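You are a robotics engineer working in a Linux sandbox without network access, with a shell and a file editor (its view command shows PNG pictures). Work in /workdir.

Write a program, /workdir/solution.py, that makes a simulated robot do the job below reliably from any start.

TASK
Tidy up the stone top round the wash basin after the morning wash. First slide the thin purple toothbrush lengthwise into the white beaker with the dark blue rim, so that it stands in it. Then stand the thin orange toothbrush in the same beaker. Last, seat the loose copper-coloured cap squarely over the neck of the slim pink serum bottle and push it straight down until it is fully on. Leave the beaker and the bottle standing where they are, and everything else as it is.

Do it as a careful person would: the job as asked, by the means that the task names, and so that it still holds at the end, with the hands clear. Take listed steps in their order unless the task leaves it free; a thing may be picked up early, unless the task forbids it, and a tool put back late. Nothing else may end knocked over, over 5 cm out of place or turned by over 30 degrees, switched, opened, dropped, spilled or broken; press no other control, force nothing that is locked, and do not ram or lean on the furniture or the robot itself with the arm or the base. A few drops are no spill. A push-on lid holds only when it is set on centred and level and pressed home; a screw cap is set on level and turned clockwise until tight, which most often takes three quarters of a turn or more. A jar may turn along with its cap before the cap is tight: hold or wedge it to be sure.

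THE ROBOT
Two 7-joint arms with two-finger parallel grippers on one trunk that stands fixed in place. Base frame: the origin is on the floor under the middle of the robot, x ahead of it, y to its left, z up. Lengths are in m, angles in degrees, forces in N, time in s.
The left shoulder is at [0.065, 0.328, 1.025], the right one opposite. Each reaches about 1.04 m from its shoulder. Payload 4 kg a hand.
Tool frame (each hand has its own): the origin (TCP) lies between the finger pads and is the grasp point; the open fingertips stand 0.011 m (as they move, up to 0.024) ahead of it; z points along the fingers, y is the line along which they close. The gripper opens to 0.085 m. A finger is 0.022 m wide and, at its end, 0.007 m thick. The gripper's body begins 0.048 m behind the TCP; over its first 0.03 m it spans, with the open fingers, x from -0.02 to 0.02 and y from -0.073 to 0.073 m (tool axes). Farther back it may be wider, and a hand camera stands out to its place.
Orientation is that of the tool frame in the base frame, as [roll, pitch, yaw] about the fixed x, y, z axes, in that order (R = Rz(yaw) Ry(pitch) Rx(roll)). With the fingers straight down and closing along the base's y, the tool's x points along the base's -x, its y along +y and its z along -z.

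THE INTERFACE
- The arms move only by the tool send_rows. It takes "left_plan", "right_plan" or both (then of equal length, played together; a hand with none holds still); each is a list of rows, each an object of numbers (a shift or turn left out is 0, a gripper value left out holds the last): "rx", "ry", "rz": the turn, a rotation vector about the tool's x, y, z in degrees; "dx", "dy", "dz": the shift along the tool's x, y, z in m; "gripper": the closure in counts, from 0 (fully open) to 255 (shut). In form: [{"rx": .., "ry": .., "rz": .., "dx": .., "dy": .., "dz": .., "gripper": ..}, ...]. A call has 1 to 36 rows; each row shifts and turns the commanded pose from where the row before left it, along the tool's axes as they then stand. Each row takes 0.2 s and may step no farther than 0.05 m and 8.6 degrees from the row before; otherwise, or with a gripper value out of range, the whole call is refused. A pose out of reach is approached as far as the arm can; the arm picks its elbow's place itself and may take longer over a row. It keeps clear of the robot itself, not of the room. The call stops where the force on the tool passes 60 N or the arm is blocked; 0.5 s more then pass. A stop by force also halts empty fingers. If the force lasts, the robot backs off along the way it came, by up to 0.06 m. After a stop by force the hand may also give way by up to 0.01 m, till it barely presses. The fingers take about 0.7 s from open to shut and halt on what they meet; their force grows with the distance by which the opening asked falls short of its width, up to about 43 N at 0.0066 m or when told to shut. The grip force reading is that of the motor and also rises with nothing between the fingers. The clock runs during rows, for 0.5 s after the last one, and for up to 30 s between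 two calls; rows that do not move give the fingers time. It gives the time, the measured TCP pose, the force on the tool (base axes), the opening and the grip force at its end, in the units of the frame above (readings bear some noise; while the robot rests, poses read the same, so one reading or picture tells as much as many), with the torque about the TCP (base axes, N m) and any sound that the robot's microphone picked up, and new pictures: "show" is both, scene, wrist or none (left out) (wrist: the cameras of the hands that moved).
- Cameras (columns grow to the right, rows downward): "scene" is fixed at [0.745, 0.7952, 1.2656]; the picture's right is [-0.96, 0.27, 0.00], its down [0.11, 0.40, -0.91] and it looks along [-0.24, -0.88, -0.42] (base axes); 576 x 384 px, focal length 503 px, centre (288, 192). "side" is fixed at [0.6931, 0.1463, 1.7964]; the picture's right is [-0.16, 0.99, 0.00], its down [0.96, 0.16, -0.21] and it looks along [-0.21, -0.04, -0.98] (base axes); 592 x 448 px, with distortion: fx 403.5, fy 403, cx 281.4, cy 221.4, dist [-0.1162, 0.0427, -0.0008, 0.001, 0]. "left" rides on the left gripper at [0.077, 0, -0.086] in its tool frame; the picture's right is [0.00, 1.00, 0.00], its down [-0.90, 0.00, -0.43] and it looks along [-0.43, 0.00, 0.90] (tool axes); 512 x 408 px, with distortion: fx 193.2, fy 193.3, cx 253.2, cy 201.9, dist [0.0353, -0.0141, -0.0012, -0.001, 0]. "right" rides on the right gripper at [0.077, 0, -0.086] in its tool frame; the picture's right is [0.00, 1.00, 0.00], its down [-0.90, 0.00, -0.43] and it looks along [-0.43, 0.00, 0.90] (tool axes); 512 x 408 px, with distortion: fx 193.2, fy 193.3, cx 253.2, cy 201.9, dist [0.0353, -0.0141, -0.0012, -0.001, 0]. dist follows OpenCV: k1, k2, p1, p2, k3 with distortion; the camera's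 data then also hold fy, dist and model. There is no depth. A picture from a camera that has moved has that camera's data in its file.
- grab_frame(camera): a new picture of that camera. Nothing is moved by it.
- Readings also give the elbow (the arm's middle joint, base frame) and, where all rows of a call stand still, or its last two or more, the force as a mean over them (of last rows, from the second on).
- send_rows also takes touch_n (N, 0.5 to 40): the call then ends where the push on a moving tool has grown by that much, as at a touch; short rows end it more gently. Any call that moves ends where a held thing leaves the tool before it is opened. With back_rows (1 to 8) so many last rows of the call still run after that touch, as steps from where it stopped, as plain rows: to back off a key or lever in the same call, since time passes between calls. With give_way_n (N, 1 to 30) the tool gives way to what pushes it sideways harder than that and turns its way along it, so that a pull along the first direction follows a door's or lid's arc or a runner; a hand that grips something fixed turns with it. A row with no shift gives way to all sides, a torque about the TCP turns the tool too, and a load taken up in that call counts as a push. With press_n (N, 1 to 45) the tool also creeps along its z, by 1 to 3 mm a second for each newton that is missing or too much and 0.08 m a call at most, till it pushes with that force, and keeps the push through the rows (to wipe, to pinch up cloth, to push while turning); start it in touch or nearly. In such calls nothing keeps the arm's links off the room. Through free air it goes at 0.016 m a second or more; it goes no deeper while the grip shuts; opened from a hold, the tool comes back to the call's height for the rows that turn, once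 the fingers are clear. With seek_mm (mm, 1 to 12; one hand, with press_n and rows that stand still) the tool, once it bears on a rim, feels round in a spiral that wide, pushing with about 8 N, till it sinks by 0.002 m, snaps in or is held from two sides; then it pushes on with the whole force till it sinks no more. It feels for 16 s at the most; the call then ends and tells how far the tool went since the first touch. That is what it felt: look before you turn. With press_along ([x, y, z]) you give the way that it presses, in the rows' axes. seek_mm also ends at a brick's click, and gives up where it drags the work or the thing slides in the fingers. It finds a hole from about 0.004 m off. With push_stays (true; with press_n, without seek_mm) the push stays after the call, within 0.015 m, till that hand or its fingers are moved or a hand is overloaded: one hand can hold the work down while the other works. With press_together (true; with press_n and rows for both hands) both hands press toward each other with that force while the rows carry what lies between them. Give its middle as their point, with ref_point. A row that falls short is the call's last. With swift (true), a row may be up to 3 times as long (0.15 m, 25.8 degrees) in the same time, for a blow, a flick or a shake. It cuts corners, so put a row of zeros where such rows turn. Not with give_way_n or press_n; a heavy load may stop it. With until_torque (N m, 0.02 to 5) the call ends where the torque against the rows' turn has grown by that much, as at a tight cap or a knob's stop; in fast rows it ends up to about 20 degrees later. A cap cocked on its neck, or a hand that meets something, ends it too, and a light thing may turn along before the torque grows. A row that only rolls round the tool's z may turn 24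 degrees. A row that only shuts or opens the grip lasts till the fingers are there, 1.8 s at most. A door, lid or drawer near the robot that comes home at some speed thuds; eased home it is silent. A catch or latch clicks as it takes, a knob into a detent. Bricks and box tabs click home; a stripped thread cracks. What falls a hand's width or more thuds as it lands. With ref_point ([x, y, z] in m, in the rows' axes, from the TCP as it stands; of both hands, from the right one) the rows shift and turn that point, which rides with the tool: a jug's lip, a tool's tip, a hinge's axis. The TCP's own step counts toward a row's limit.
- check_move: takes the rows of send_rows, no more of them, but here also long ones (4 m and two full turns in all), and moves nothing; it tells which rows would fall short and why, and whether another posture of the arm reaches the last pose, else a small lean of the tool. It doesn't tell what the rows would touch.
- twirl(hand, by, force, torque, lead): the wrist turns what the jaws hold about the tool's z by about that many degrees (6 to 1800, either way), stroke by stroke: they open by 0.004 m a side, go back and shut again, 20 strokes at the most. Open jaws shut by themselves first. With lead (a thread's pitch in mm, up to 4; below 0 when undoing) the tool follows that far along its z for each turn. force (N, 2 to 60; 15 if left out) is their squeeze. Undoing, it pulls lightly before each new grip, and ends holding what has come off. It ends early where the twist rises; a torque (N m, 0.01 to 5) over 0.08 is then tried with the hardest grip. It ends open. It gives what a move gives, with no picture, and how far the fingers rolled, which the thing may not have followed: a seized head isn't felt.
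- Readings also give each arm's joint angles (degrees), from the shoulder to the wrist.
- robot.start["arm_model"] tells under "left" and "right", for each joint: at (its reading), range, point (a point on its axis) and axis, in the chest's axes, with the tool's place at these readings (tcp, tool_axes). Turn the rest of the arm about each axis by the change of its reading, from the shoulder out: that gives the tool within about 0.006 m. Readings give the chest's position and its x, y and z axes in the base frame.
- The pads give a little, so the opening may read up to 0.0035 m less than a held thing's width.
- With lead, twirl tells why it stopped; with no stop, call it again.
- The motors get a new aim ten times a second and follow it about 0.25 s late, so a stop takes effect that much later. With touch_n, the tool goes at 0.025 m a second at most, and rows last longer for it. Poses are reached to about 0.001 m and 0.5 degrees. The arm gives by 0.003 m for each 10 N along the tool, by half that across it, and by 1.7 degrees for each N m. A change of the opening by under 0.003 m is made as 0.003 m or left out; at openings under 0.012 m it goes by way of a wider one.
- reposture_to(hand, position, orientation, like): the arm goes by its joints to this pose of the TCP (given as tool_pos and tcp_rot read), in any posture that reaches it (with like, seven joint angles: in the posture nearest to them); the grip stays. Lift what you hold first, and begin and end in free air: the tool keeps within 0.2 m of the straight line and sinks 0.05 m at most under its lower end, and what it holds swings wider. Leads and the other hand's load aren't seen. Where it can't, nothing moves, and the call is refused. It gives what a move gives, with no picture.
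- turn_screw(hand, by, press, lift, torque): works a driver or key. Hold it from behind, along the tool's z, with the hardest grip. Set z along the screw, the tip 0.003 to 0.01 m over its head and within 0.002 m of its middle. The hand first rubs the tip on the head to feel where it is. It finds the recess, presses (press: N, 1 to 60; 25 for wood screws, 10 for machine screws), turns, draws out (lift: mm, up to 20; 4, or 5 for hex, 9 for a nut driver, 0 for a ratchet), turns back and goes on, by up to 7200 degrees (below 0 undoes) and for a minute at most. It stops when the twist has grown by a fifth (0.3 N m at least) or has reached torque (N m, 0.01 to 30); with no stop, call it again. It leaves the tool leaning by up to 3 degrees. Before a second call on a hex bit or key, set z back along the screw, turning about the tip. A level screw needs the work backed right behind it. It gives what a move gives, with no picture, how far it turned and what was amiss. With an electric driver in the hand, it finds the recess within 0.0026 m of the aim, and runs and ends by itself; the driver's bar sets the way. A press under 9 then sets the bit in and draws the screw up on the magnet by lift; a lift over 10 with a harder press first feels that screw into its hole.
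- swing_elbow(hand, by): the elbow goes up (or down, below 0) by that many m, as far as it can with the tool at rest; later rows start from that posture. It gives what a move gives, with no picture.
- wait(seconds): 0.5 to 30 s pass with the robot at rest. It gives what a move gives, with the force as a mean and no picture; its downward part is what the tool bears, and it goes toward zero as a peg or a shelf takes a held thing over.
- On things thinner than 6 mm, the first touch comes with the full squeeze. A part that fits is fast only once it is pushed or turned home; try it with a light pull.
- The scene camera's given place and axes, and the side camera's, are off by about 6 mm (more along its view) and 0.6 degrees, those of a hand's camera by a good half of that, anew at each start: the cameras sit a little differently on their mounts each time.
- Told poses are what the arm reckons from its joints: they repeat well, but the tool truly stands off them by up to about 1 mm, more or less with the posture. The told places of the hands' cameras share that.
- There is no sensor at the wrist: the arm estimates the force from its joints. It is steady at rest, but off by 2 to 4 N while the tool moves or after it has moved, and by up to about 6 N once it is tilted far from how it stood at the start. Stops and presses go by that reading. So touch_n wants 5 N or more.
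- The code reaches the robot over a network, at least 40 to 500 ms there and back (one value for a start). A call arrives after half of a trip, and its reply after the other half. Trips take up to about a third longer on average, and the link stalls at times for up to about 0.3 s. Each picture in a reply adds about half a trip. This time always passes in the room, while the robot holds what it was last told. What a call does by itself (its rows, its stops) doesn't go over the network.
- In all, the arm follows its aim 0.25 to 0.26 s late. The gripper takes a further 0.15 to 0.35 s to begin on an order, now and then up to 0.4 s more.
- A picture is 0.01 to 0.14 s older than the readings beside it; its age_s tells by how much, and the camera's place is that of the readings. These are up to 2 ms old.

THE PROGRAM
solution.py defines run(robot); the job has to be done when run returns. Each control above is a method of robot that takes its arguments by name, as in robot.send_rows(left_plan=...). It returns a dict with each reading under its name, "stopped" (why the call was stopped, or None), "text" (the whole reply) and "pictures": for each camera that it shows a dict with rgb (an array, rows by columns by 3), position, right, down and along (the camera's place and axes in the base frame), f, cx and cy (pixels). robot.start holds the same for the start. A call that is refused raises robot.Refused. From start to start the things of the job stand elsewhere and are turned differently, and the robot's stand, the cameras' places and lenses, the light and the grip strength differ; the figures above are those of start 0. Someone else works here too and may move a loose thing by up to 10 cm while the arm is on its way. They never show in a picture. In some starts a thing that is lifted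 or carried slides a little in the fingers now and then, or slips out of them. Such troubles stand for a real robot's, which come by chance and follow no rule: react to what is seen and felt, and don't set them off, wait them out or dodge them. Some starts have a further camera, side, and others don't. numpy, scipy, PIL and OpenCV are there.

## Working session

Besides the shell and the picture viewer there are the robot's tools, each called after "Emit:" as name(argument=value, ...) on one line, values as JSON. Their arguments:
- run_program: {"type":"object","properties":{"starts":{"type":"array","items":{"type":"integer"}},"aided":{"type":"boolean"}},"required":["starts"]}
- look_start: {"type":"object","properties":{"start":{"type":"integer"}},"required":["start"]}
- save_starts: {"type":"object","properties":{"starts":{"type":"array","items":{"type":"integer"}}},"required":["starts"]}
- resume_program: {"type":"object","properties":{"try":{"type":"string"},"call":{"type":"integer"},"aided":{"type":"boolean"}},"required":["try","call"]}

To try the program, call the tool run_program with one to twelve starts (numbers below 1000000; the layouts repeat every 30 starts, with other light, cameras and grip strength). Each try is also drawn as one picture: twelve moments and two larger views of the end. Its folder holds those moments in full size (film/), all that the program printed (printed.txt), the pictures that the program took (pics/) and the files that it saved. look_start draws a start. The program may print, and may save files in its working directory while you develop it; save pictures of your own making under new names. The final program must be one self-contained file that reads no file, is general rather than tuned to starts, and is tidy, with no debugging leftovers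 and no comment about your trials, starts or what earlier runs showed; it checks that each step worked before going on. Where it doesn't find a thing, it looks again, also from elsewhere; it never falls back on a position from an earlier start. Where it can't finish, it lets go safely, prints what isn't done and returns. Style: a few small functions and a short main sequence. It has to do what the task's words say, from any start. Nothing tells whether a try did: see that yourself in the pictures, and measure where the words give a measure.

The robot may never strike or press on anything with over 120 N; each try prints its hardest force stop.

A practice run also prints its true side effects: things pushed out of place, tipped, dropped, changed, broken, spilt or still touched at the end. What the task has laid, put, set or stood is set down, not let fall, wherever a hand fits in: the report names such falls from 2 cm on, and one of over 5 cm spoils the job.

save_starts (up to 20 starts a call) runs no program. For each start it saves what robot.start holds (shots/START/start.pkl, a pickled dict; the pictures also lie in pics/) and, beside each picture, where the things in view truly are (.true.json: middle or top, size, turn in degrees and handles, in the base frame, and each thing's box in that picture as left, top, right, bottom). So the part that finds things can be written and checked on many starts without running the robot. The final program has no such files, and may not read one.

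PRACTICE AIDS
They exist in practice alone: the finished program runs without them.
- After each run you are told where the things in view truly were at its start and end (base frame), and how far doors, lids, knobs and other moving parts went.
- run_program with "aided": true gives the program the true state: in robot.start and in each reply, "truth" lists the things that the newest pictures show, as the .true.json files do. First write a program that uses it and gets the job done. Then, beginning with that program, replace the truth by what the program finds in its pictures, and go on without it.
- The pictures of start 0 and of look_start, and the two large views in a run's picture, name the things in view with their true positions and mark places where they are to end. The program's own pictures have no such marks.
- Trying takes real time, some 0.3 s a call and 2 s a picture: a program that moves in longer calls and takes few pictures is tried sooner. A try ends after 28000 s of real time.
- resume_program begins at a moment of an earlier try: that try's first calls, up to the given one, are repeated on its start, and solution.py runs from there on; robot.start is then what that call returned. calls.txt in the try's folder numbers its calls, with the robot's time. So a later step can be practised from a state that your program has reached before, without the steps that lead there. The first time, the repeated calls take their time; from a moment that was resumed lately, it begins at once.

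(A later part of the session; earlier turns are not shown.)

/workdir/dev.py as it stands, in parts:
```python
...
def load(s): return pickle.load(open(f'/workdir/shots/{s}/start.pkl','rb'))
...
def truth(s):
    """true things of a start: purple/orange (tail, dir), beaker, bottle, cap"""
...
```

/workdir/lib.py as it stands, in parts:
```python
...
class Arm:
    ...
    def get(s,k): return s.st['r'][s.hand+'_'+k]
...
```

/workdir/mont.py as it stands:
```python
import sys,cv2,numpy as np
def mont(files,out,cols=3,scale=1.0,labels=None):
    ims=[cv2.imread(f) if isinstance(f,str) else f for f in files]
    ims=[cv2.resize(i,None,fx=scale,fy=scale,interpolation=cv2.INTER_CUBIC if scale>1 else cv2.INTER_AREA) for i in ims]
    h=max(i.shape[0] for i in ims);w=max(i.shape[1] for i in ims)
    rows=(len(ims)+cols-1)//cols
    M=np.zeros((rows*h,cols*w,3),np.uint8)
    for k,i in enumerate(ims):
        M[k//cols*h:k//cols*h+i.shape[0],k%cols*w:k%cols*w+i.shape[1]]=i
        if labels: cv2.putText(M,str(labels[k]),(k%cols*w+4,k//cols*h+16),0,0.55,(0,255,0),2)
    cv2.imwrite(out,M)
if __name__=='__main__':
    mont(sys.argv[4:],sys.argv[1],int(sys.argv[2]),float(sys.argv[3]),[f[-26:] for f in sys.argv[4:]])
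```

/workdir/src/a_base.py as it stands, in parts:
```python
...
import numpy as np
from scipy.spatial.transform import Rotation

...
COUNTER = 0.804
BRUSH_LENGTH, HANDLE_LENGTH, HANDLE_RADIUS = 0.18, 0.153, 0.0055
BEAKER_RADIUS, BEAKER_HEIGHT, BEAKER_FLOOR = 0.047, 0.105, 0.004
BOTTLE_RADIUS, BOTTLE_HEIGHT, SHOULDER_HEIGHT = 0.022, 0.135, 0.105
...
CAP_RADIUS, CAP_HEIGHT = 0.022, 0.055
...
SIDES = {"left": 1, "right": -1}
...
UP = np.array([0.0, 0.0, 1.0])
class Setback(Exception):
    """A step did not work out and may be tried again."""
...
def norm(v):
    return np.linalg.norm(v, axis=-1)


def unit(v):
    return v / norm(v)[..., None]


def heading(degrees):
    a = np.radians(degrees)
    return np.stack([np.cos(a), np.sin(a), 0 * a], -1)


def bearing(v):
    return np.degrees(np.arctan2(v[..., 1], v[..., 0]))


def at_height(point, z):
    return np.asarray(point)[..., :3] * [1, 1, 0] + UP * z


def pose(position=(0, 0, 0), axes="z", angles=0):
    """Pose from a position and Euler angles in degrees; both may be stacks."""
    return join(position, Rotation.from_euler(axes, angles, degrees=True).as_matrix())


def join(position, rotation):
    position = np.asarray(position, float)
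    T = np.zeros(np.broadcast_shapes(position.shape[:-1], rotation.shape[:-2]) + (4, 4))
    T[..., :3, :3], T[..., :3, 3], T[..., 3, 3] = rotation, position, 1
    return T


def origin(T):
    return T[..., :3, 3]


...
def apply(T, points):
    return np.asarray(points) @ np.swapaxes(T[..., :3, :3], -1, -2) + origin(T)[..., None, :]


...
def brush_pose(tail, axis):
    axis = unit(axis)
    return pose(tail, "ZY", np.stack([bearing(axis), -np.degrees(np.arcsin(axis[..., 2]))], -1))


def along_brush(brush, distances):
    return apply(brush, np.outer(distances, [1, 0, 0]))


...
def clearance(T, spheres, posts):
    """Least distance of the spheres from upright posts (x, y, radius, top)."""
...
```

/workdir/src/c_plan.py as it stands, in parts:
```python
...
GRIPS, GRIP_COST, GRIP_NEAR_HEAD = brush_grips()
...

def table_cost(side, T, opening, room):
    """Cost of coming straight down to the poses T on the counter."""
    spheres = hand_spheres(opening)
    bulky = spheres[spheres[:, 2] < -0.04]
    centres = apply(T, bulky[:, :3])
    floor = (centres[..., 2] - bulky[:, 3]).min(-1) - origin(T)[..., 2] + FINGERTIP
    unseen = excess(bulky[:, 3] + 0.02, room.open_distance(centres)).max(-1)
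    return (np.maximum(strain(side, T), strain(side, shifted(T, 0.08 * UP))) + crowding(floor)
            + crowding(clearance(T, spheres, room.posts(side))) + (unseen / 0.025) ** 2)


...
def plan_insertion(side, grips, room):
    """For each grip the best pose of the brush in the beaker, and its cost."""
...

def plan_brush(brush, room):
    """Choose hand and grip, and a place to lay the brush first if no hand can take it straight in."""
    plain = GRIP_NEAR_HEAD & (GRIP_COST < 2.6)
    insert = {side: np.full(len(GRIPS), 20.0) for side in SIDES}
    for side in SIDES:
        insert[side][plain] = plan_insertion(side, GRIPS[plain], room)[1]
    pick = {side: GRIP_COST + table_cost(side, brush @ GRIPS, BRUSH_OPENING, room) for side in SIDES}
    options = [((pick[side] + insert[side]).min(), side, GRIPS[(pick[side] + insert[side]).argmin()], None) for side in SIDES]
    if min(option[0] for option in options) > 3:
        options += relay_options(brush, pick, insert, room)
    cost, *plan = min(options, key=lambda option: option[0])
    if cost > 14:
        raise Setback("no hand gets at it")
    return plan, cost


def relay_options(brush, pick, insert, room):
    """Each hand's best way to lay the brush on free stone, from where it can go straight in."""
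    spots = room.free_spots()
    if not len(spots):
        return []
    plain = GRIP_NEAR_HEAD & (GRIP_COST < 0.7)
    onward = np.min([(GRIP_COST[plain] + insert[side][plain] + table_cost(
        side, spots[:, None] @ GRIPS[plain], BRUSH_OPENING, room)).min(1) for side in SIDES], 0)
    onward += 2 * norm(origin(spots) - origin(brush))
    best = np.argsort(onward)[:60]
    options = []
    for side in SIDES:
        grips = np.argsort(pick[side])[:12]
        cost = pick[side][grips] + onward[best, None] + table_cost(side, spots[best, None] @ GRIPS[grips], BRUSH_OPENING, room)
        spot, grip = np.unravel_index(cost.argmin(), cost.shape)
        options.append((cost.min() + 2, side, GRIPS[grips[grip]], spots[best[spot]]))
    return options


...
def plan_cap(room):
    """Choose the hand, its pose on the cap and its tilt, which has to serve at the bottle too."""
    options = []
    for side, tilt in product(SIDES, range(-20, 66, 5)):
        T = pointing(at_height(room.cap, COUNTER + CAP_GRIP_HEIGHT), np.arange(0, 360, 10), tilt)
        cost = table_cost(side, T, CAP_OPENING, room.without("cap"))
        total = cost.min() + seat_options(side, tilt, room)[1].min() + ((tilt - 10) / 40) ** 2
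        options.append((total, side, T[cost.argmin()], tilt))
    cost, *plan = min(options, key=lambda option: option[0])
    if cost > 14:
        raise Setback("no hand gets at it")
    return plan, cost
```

View /workdir/tmp/a.png

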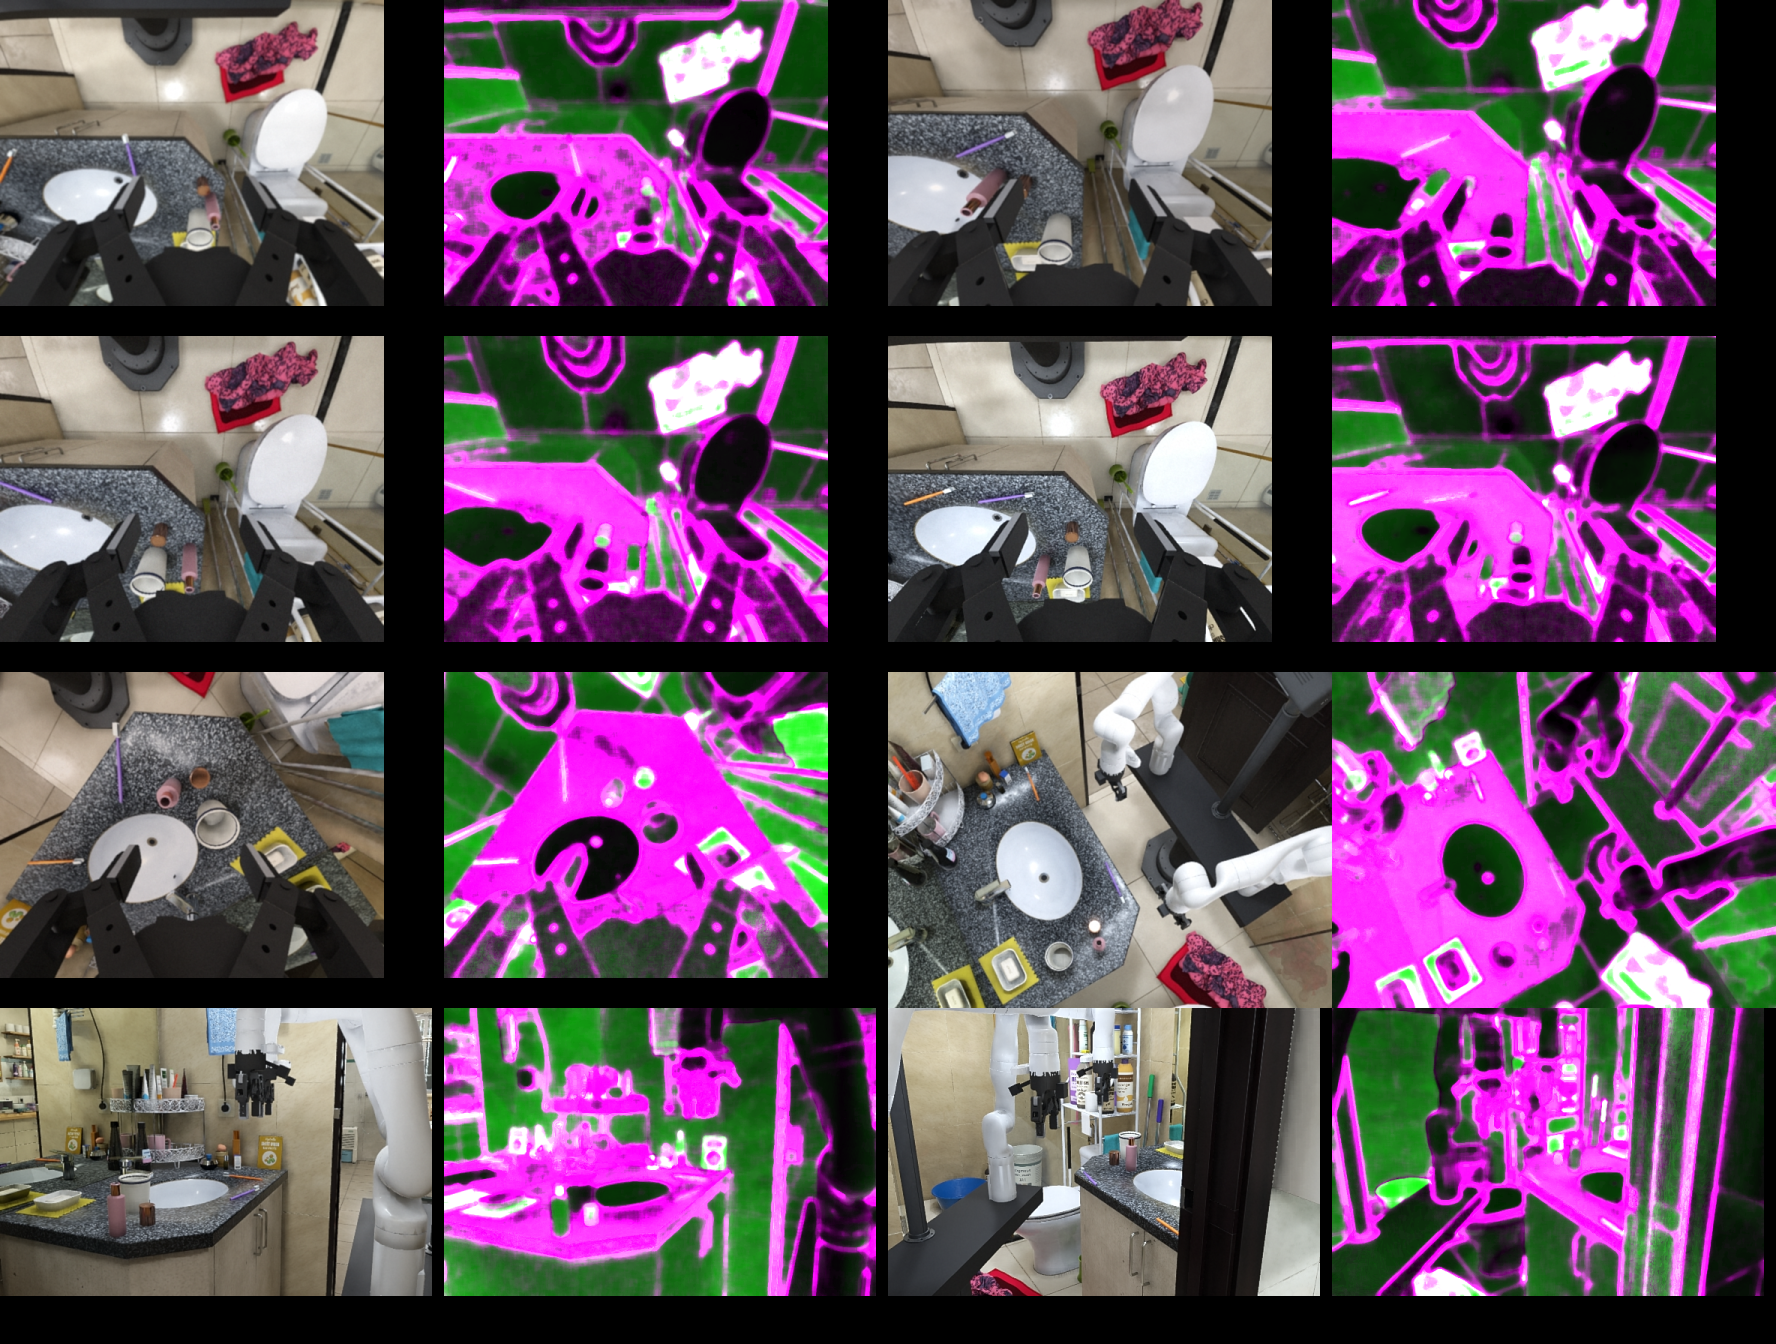

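```bash
cd /workdir
cat > t1.py <<'E'
from dev import *
def stone(rgb):
    g=np.log(cv2.GaussianBlur(rgb.astype('f').mean(2),(0,0),0.7)+15)
    tex=np.sqrt(np.abs(cv2.cornerMinEigenVal(g,3)))
    tex=cv2.medianBlur(np.clip(tex*2000,0,255).astype('u1'),9)
    m=cv2.blur(rgb,(7,7)).astype('f')
    sat=(m.max(2)-m.min(2))/(m.max(2)+1)
    ok=(tex>16)&(sat<0.27)&(m[...,0]<m[...,2]*1.2)&(m.mean(2)<175)&(m.mean(2)>30)
    return tex,cv2.morphologyEx(ok.astype('u1'),cv2.MORPH_OPEN,np.ones((7,7)))
ims=[]
for s,c in [(19,'left'),(21,'left'),(23,'left'),(20,'left'),(9,'left'),(4,'side'),(8,'scene'),(5,'scene'),(13,'left'),(17,'left'),(12,'left'),(7,'right')]:
    rgb=load(s)['pictures'][c]['rgb'];t,ok=stone(rgb)
    ims+= [np.dstack([np.clip(t.astype(int)*4,0,255),ok*255,rgb[...,0]]).astype('u1')]
mont(ims,'tmp/a.png',4,0.7)
E
python3 t1.py
```

```text
(no output)
```

View /workdir/tmp/a.png

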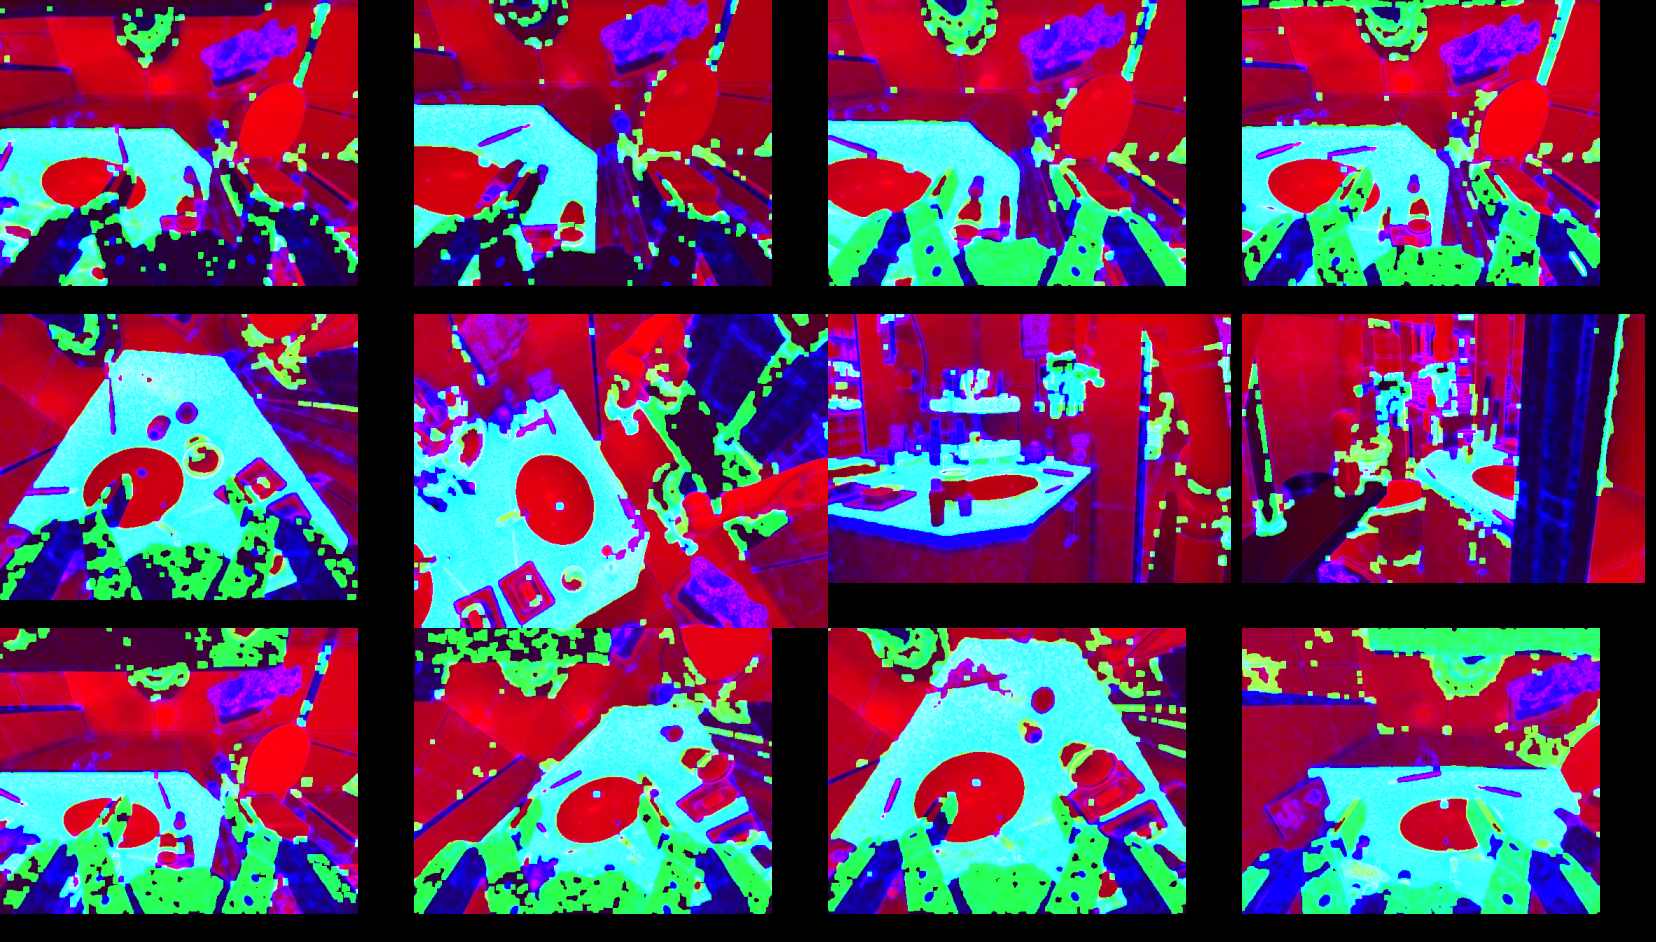

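```bash
cd /workdir; cat > src/b_see.py <<'E'


# ---------------------------------------------------------------- pictures

def ramp(value, low, high):
    return np.clip((value - low) / (high - low), 0, 1)


def lookup(image, pixels):
    """Interpolated values of an image at (column, row) pairs; 0 outside."""
    return map_coordinates(image, [pixels[..., 1], pixels[..., 0]], order=1)


class View:
    """One picture with its camera, and layers that tell what each pixel looks like."""

    def __init__(self, picture):
        self.eye = np.asarray(picture["position"], float)
        self.axes = np.array([picture[name] for name in ("right", "down", "along")], float)
        self.focal = np.array([picture["f"], picture.get("fy", picture["f"])])
        self.centre = np.array([picture["cx"], picture["cy"]])
        self.dist = np.asarray(picture.get("dist", np.zeros(5)), float)
        self.rgb = cv2.GaussianBlur(np.float32(picture["rgb"]) / 255, (0, 0), 0.7)
        self.grey = self.rgb.mean(2)
        hue, sat, value = cv2.split(cv2.cvtColor(self.rgb, cv2.COLOR_RGB2HSV))

        def tint(middle, spread, least_sat, least_value):
            off = np.abs((hue - middle + 180) % 360 - 180)
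            return (ramp(off, 1.3 * spread, 0.8 * spread) * ramp(sat, 0.7 * least_sat, 1.3 * least_sat)
                    * ramp(value, 0.7 * least_value, 1.3 * least_value))

        grain = np.sqrt(np.abs(cv2.cornerMinEigenVal(np.log(self.grey + 0.06), 3)))
        self.grain = cv2.medianBlur(np.uint8(np.clip(grain * 2000, 0, 255)), 9) / 2000
        mean = cv2.blur(self.rgb, (7, 7))
        neutral = (mean.min(2) > 0.7 * mean.max(2)) & (mean[..., 0] < 1.25 * mean[..., 2]) & (mean.mean(2) > 0.1)
        self.layers = {
            "purple": tint(263, 20, 0.24, 0.25), "orange": tint(27, 13, 0.42, 0.42),
            "pink": tint(345, 20, 0.16, 0.2), "copper": tint(20, 12, 0.28, 0.18),
            "white": ramp(sat, 0.22, 0.14) * ramp(value, 0.4, 0.55),
            "stone": np.float32(neutral & (self.grain > 0.021)),
        }

    def project(self, points):
        local = (points - self.eye) @ self.axes.T
        x, y = np.moveaxis(local[..., :2] / np.maximum(local[..., 2:], 1e-3), -1, 0)
        k1, k2, p1, p2, k3 = self.dist
        r = x * x + y * y
        gain = 1 + r * (k1 + r * (k2 + r * k3))
        bent = np.stack([x * gain + 2 * p1 * x * y + p2 * (r + 2 * x * x),
                         y * gain + 2 * p2 * x * y + p1 * (r + 2 * y * y)], -1)
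        return np.where((r < 3)[..., None], bent * self.focal + self.centre, -99)

    def rays(self, pixels):
        flat = cv2.undistortPoints((pixels - self.centre)[:, None] / self.focal, np.eye(3), self.dist)[:, 0]
        return unit(np.c_[flat, np.ones(len(flat))] @ self.axes)

    def sample(self, layer, points):
        return lookup(self.layers[layer], self.project(points))


class Room:
    """What is known so far: where the stone top is and where the things are."""

    CELL = 0.008
    CORNER = np.array([-0.3, -1.2, COUNTER])

    def __init__(self):
        self.cells = self.CORNER + self.CELL * np.moveaxis(np.mgrid[:190, :300, :1], 0, -1)[:, :, 0]
        self.votes = np.zeros(self.cells.shape[:2])
        self.stone = self.open = None
        self.beaker = self.bottle = self.cap = None
        self.lying, self.standing = {}, {}

    def map_stone(self, views):
        """Add views to the map. All that lies between the robot and stone is open to the arms."""
        for view in views:
            steep = unit(view.eye - self.cells)[..., 2] > 0.4
            self.votes += view.sample("stone", self.cells) * steep
        stone = cv2.morphologyEx(np.uint8(self.votes > 1.2), cv2.MORPH_OPEN, np.ones((4, 4)))
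        count, labels, stats, _ = cv2.connectedComponentsWithStats(stone)
        if count < 2:
            raise Setback("the stone top is not in view")
        self.stone = np.uint8(labels == 1 + stats[1:, cv2.CC_STAT_AREA].argmax())
        free = np.uint8(norm(self.cells[..., :2]) < 0.45)
        base = tuple(int(i) for i in self.index(np.zeros(3)))
        for point in cv2.findContours(self.stone, cv2.RETR_EXTERNAL, cv2.CHAIN_APPROX_NONE)[0][0][:, 0]:
            cv2.line(free, base, tuple(int(i) for i in point), 1, 2)
        self.open = self.inset(free) - self.inset(1 - free)

    def index(self, points):
        return (points - self.CORNER)[..., 1::-1] / self.CELL

    def inset(self, mask):
        return cv2.distanceTransform(mask, cv2.DIST_L2, 3) * self.CELL

    def open_distance(self, points):
        return lookup(self.open, self.index(points))

    def middle(self):
        near = self.cells[(self.stone > 0) & (norm(self.cells[..., :2]) < 1.05)]
        return near.mean(0)

    def posts(self, side, without=()):
        """The things a hand has to keep off, as upright posts (x, y, radius, top)."""
        things = {"beaker": (self.beaker, BEAKER_RADIUS, BEAKER_HEIGHT), "cap": (self.cap, CAP_RADIUS, CAP_HEIGHT),
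                  "bottle": (self.bottle, BOTTLE_RADIUS, BOTTLE_HEIGHT)}
        posts = [(*place[:2], radius, COUNTER + height) for name, (place, radius, height) in things.items()
                 if place is not None and name not in without]
        for brush in self.standing.values():
            posts += [(x, y, 0.014, z + 0.008) for x, y, z in along_brush(brush, (0.12, 0.15, 0.18))]
        return posts + [(0.3, -0.33 * SIDES[side], 0.12, 2.0)]

    def free_spots(self, colour):
        """Poses in which this brush would lie wholly on bare stone, well inside its edges."""
        inset = self.inset(cv2.morphologyEx(self.stone, cv2.MORPH_CLOSE, np.ones((5, 5))))
        middles = self.cells[::4, ::4][(inset[::4, ::4] > 0.04) & (norm(self.cells[::4, ::4, :2]) < 0.9)]
        axes = heading(np.arange(0, 360, 20))
        spots = brush_pose(middles[:, None] - axes * BRUSH_LENGTH / 2 + HANDLE_RADIUS * UP, axes).reshape(-1, 4, 4)
        shafts = along_brush(spots, np.linspace(0, BRUSH_LENGTH, 7))
        things = [place for place in (self.beaker, self.bottle, self.cap) if place is not None]
        things += [point for name, brush in self.lying.items() if name != colour for point in along_brush(brush, (0, 0.09, 0.18))]
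        apart = norm((shafts[:, :, None] - np.array(things))[..., :2]).min((1, 2))
        return spots[(lookup(inset, self.index(shafts)).min(1) > 0.028) & (apart > 0.08)]
E
sed -i 's/^from scipy.spatial.transform import Rotation/from scipy.ndimage import map_coordinates\nfrom scipy.spatial.transform import Rotation/' src/a_base.py
python3 - <<'E'
import re
p='src/c_plan.py';s=open(p).read()
s=s.replace('def table_cost(side, T, opening, room):','def table_cost(side, T, opening, room, without=()):').replace('clearance(T, spheres, room.posts(side))) + (unseen','clearance(T, spheres, room.posts(side, without))) + (unseen')
s=s.replace('room.without("cap"))','room, without=("cap",))')
s=s.replace('def plan_brush(brush, room):','def plan_brush(colour, room):').replace('    plain = GRIP_NEAR_HEAD & (GRIP_COST < 2.6)','    brush = room.lying[colour]\n    plain = GRIP_NEAR_HEAD & (GRIP_COST < 2.6)')
s=s.replace('relay_options(brush, pick','relay_options(colour, pick').replace('room.free_spots()','room.free_spots(colour)').replace('origin(spots) - origin(brush))','origin(spots) - origin(room.lying[colour]))')
open(p,'w').write(s)
E
cat > t2.py <<'E'
import time,dev,sys
exec(''.join(open(f'src/{n}.py').read() for n in ('a_base','b_see','c_plan')))
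np.set_printoptions(precision=2,suppress=True,linewidth=200)
ims=[]
def desc(G):
    e=Rotation.from_matrix(G[:3,:3]).as_euler('XYZ',degrees=True);return f"s={apply(G,[[0,0,.0185]])[0,0]:.3f} roll={(e[0]%360)-180:.0f} lean={e[1]:.0f} flip={abs(e[2]):.0f}"
for s in range(30):
    T=dev.truth(s);st=dev.load(s)
    room=Room();room.map_stone([View(p) for k,p in st['pictures'].items()])
    room.beaker=at_height(T['beaker'],COUNTER);room.bottle=at_height(T['bottle'],COUNTER)
    room.cap=at_height(T.get('cap',{13:(0.69,0.19,0),16:(0.69,0.283,0),22:(0.69,0.16,0),26:(0.69,0.25,0)}.get(s)),COUNTER)
    im=np.dstack([room.stone*200,(room.open>0)*100,np.clip(room.votes*60,0,255)]).astype('u1')[::-1,::-1]
    ims.append(im)
    for c in('purple','orange'): room.lying[c]=brush_pose(*T[c])
    out=f'{s} mid{room.middle()[:2]}'
    t0=time.time()
    for c in('purple','orange'):
        try:
            (side,G,spot),cost=plan_brush(c,room);out+=f' | {c[0]} {side[0]} {cost:.1f} {desc(G)}'
            if spot is not None:
                room.lying[c]=spot;out+=f' RELAY{origin(spot)[:2]}{bearing(spot[:3,0]):.0f}'
                (side,G,spot),cost=plan_brush(c,room);out+=f' {side[0]} {cost:.1f} {desc(G)}'
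            st_,cc=plan_insertion(side,G[None],room);room.standing[c]=st_[0];del room.lying[c]
        except Setback as e: out+=f' | {c} FAIL'
    try:
        (side,G,tilt),cost=plan_cap(room);out+=f' | cap {side[0]} {cost:.1f} tilt {tilt}'
    except Setback: out+=' cap FAIL'
    print(out,f'{time.time()-t0:.1f}s')
dev.mont(ims,'tmp/a.png',6,1,list(range(30)))
E
python3 t2.py
```

```text
0 mid[ 0.74 -0.07] | p l 3.0 s=0.075 roll=0 lean=0 flip=0 RELAY[0.58 0.2 ]-80 l 0.6 s=0.136 roll=0 lean=0 flip=0 | o r 3.6 s=0.136 roll=0 lean=-15 flip=0 | cap l 0.1 tilt 5 1.7s
1 mid[ 0.74 -0.12] | p l 0.3 s=0.136 roll=0 lean=0 flip=0 | o r 2.9 s=0.136 roll=0 lean=-15 flip=0 | cap l 0.2 tilt 20 1.0s
2 mid[0.62 0.45] | p l 0.3 s=0.136 roll=0 lean=0 flip=0 | o l 3.1 s=0.136 roll=0 lean=-15 flip=0 | cap l 0.1 tilt 10 1.0s
3 mid[ 0.71 -0.04] | p r 0.7 s=0.136 roll=0 lean=0 flip=180 | o r 3.4 s=0.136 roll=0 lean=-15 flip=0 cap FAIL 1.2s
4 mid[ 0.74 -0.08] | p l 0.6 s=0.136 roll=0 lean=0 flip=0 | o r 5.3 s=0.100 roll=0 lean=0 flip=180 RELAY[ 0.64 -0.41]120 r 3.2 s=0.136 roll=0 lean=0 flip=0 | cap l 0.6 tilt 35 1.6s
5 mid[0.66 0.37] | p l 0.3 s=0.136 roll=0 lean=0 flip=0 | o l 6.2 s=0.122 roll=0 lean=15 flip=0 RELAY[0.55 0.32]-60 l 3.1 s=0.136 roll=0 lean=-15 flip=0 | cap l 0.1 tilt 10 1.5s
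6 mid[ 0.73 -0.09] | p l 0.4 s=0.136 roll=0 lean=0 flip=0 | o r 2.8 s=0.136 roll=0 lean=0 flip=0 | cap l 0.0 tilt 5 1.0s
7 mid[ 0.75 -0.12] | p l 0.4 s=0.136 roll=0 lean=0 flip=0 | o r 2.9 s=0.136 roll=0 lean=0 flip=0 | cap l 1.0 tilt 40 1.0s
8 mid[ 0.74 -0.07] | p r 0.4 s=0.136 roll=0 lean=0 flip=0 | o r 2.9 s=0.136 roll=0 lean=0 flip=0 | cap l 0.0 tilt 10 1.1s
9 mid[0.63 0.45] | p l 1.1 s=0.136 roll=0 lean=0 flip=0 | o l 3.9 s=0.136 roll=0 lean=0 flip=0 | cap l 0.7 tilt 5 1.0s
10 mid[ 0.74 -0.1 ] | p l 0.6 s=0.136 roll=0 lean=0 flip=0 | o r 2.9 s=0.136 roll=0 lean=0 flip=0 | cap l 0.6 tilt -15 0.9s
11 mid[ 0.74 -0.11] | p r 0.4 s=0.136 roll=0 lean=0 flip=0 | o r 2.9 s=0.136 roll=0 lean=-15 flip=0 | cap l 0.8 tilt 25 1.0s
12 mid[0.62 0.45] | p l 0.5 s=0.136 roll=0 lean=0 flip=0 | o l 3.8 s=0.136 roll=0 lean=0 flip=0 | cap l 1.8 tilt 10 1.0s
13 mid[ 0.74 -0.11] | p l 0.6 s=0.136 roll=0 lean=0 flip=0 | o r 3.7 s=0.136 roll=0 lean=0 flip=0 | cap l 0.4 tilt 30 1.1s
14 mid[ 0.75 -0.1 ] | p l 0.3 s=0.136 roll=0 lean=0 flip=0 | o r 3.4 s=0.136 roll=0 lean=-15 flip=0 | cap l 1.8 tilt 35 1.1s
15 mid[ 0.76 -0.06] | p l 1.3 s=0.136 roll=10 lean=0 flip=0 | o r 3.4 s=0.136 roll=0 lean=-15 flip=0 | cap l 0.1 tilt 15 1.0s
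16 mid[ 0.75 -0.02] | p l 0.3 s=0.136 roll=0 lean=0 flip=0 | o r 5.4 s=0.100 roll=0 lean=0 flip=180 RELAY[ 0.61 -0.26]100 l 3.2 s=0.136 roll=0 lean=-15 flip=0 | cap l 0.5 tilt 20 1.6s
17 mid[0.65 0.42] | p l 0.3 s=0.136 roll=0 lean=0 flip=0 | o l 5.9 s=0.100 roll=0 lean=15 flip=180 RELAY[0.67 0.16]120 l 3.1 s=0.136 roll=0 lean=-15 flip=0 | cap l 0.0 tilt 5 1.4s
18 mid[ 0.75 -0.07] | p l 0.8 s=0.136 roll=0 lean=0 flip=180 | o r 3.8 s=0.136 roll=0 lean=0 flip=0 | cap l 0.1 tilt 15 1.0s
19 mid[ 0.73 -0.13] | p l 0.8 s=0.136 roll=0 lean=0 flip=180 | o r 3.9 s=0.136 roll=0 lean=0 flip=180 | cap l 0.4 tilt 25 1.1s
20 mid[ 0.74 -0.13] | p l 0.4 s=0.136 roll=0 lean=0 flip=0 | o r 3.2 s=0.136 roll=0 lean=-15 flip=0 | cap l 0.8 tilt 40 1.1s
21 mid[ 0.74 -0.05] | p l 0.4 s=0.136 roll=0 lean=0 flip=0 | o r 4.6 s=0.136 roll=0 lean=-15 flip=0 | cap l 0.5 tilt 10 1.0s
22 mid[ 0.74 -0.1 ] | p l 0.7 s=0.136 roll=0 lean=0 flip=180 | o r 3.9 s=0.136 roll=0 lean=-15 flip=0 | cap l 0.1 tilt 20 1.0s
23 mid[ 0.71 -0.13] | p r 0.6 s=0.136 roll=0 lean=0 flip=0 | o r 3.2 s=0.136 roll=0 lean=-15 flip=0 | cap l 0.2 tilt 20 1.1s
24 mid[ 0.57 -0.55] | p r 0.4 s=0.136 roll=0 lean=0 flip=0 | o r 6.9 s=0.050 roll=0 lean=15 flip=180 RELAY[ 0.39 -0.48]60 r 3.1 s=0.136 roll=0 lean=-15 flip=0 | cap r 0.8 tilt 25 1.4s
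25 mid[ 0.73 -0.1 ] | p l 0.3 s=0.136 roll=0 lean=0 flip=0 | o r 3.0 s=0.136 roll=0 lean=-15 flip=0 | cap r 0.5 tilt 35 1.0s
26 mid[ 0.77 -0.06] | p l 0.4 s=0.136 roll=0 lean=0 flip=0 | o r 3.8 s=0.136 roll=0 lean=-15 flip=0 | cap l 0.1 tilt 20 1.1s
27 mid[ 0.74 -0.12] | p l 0.8 s=0.136 roll=0 lean=0 flip=180 | o r 3.9 s=0.136 roll=0 lean=0 flip=180 | cap l 0.0 tilt 10 1.2s
28 mid[ 0.73 -0.06] | p l 0.3 s=0.136 roll=0 lean=0 flip=0 | o r 3.2 s=0.136 roll=0 lean=-15 flip=0 | cap l 0.1 tilt 10 1.1s
29 mid[ 0.74 -0.11] | p l 0.3 s=0.136 roll=0 lean=0 flip=0 | o r 4.2 s=0.136 roll=0 lean=-15 flip=0 | cap l 0.0 tilt 15 1.0s
```

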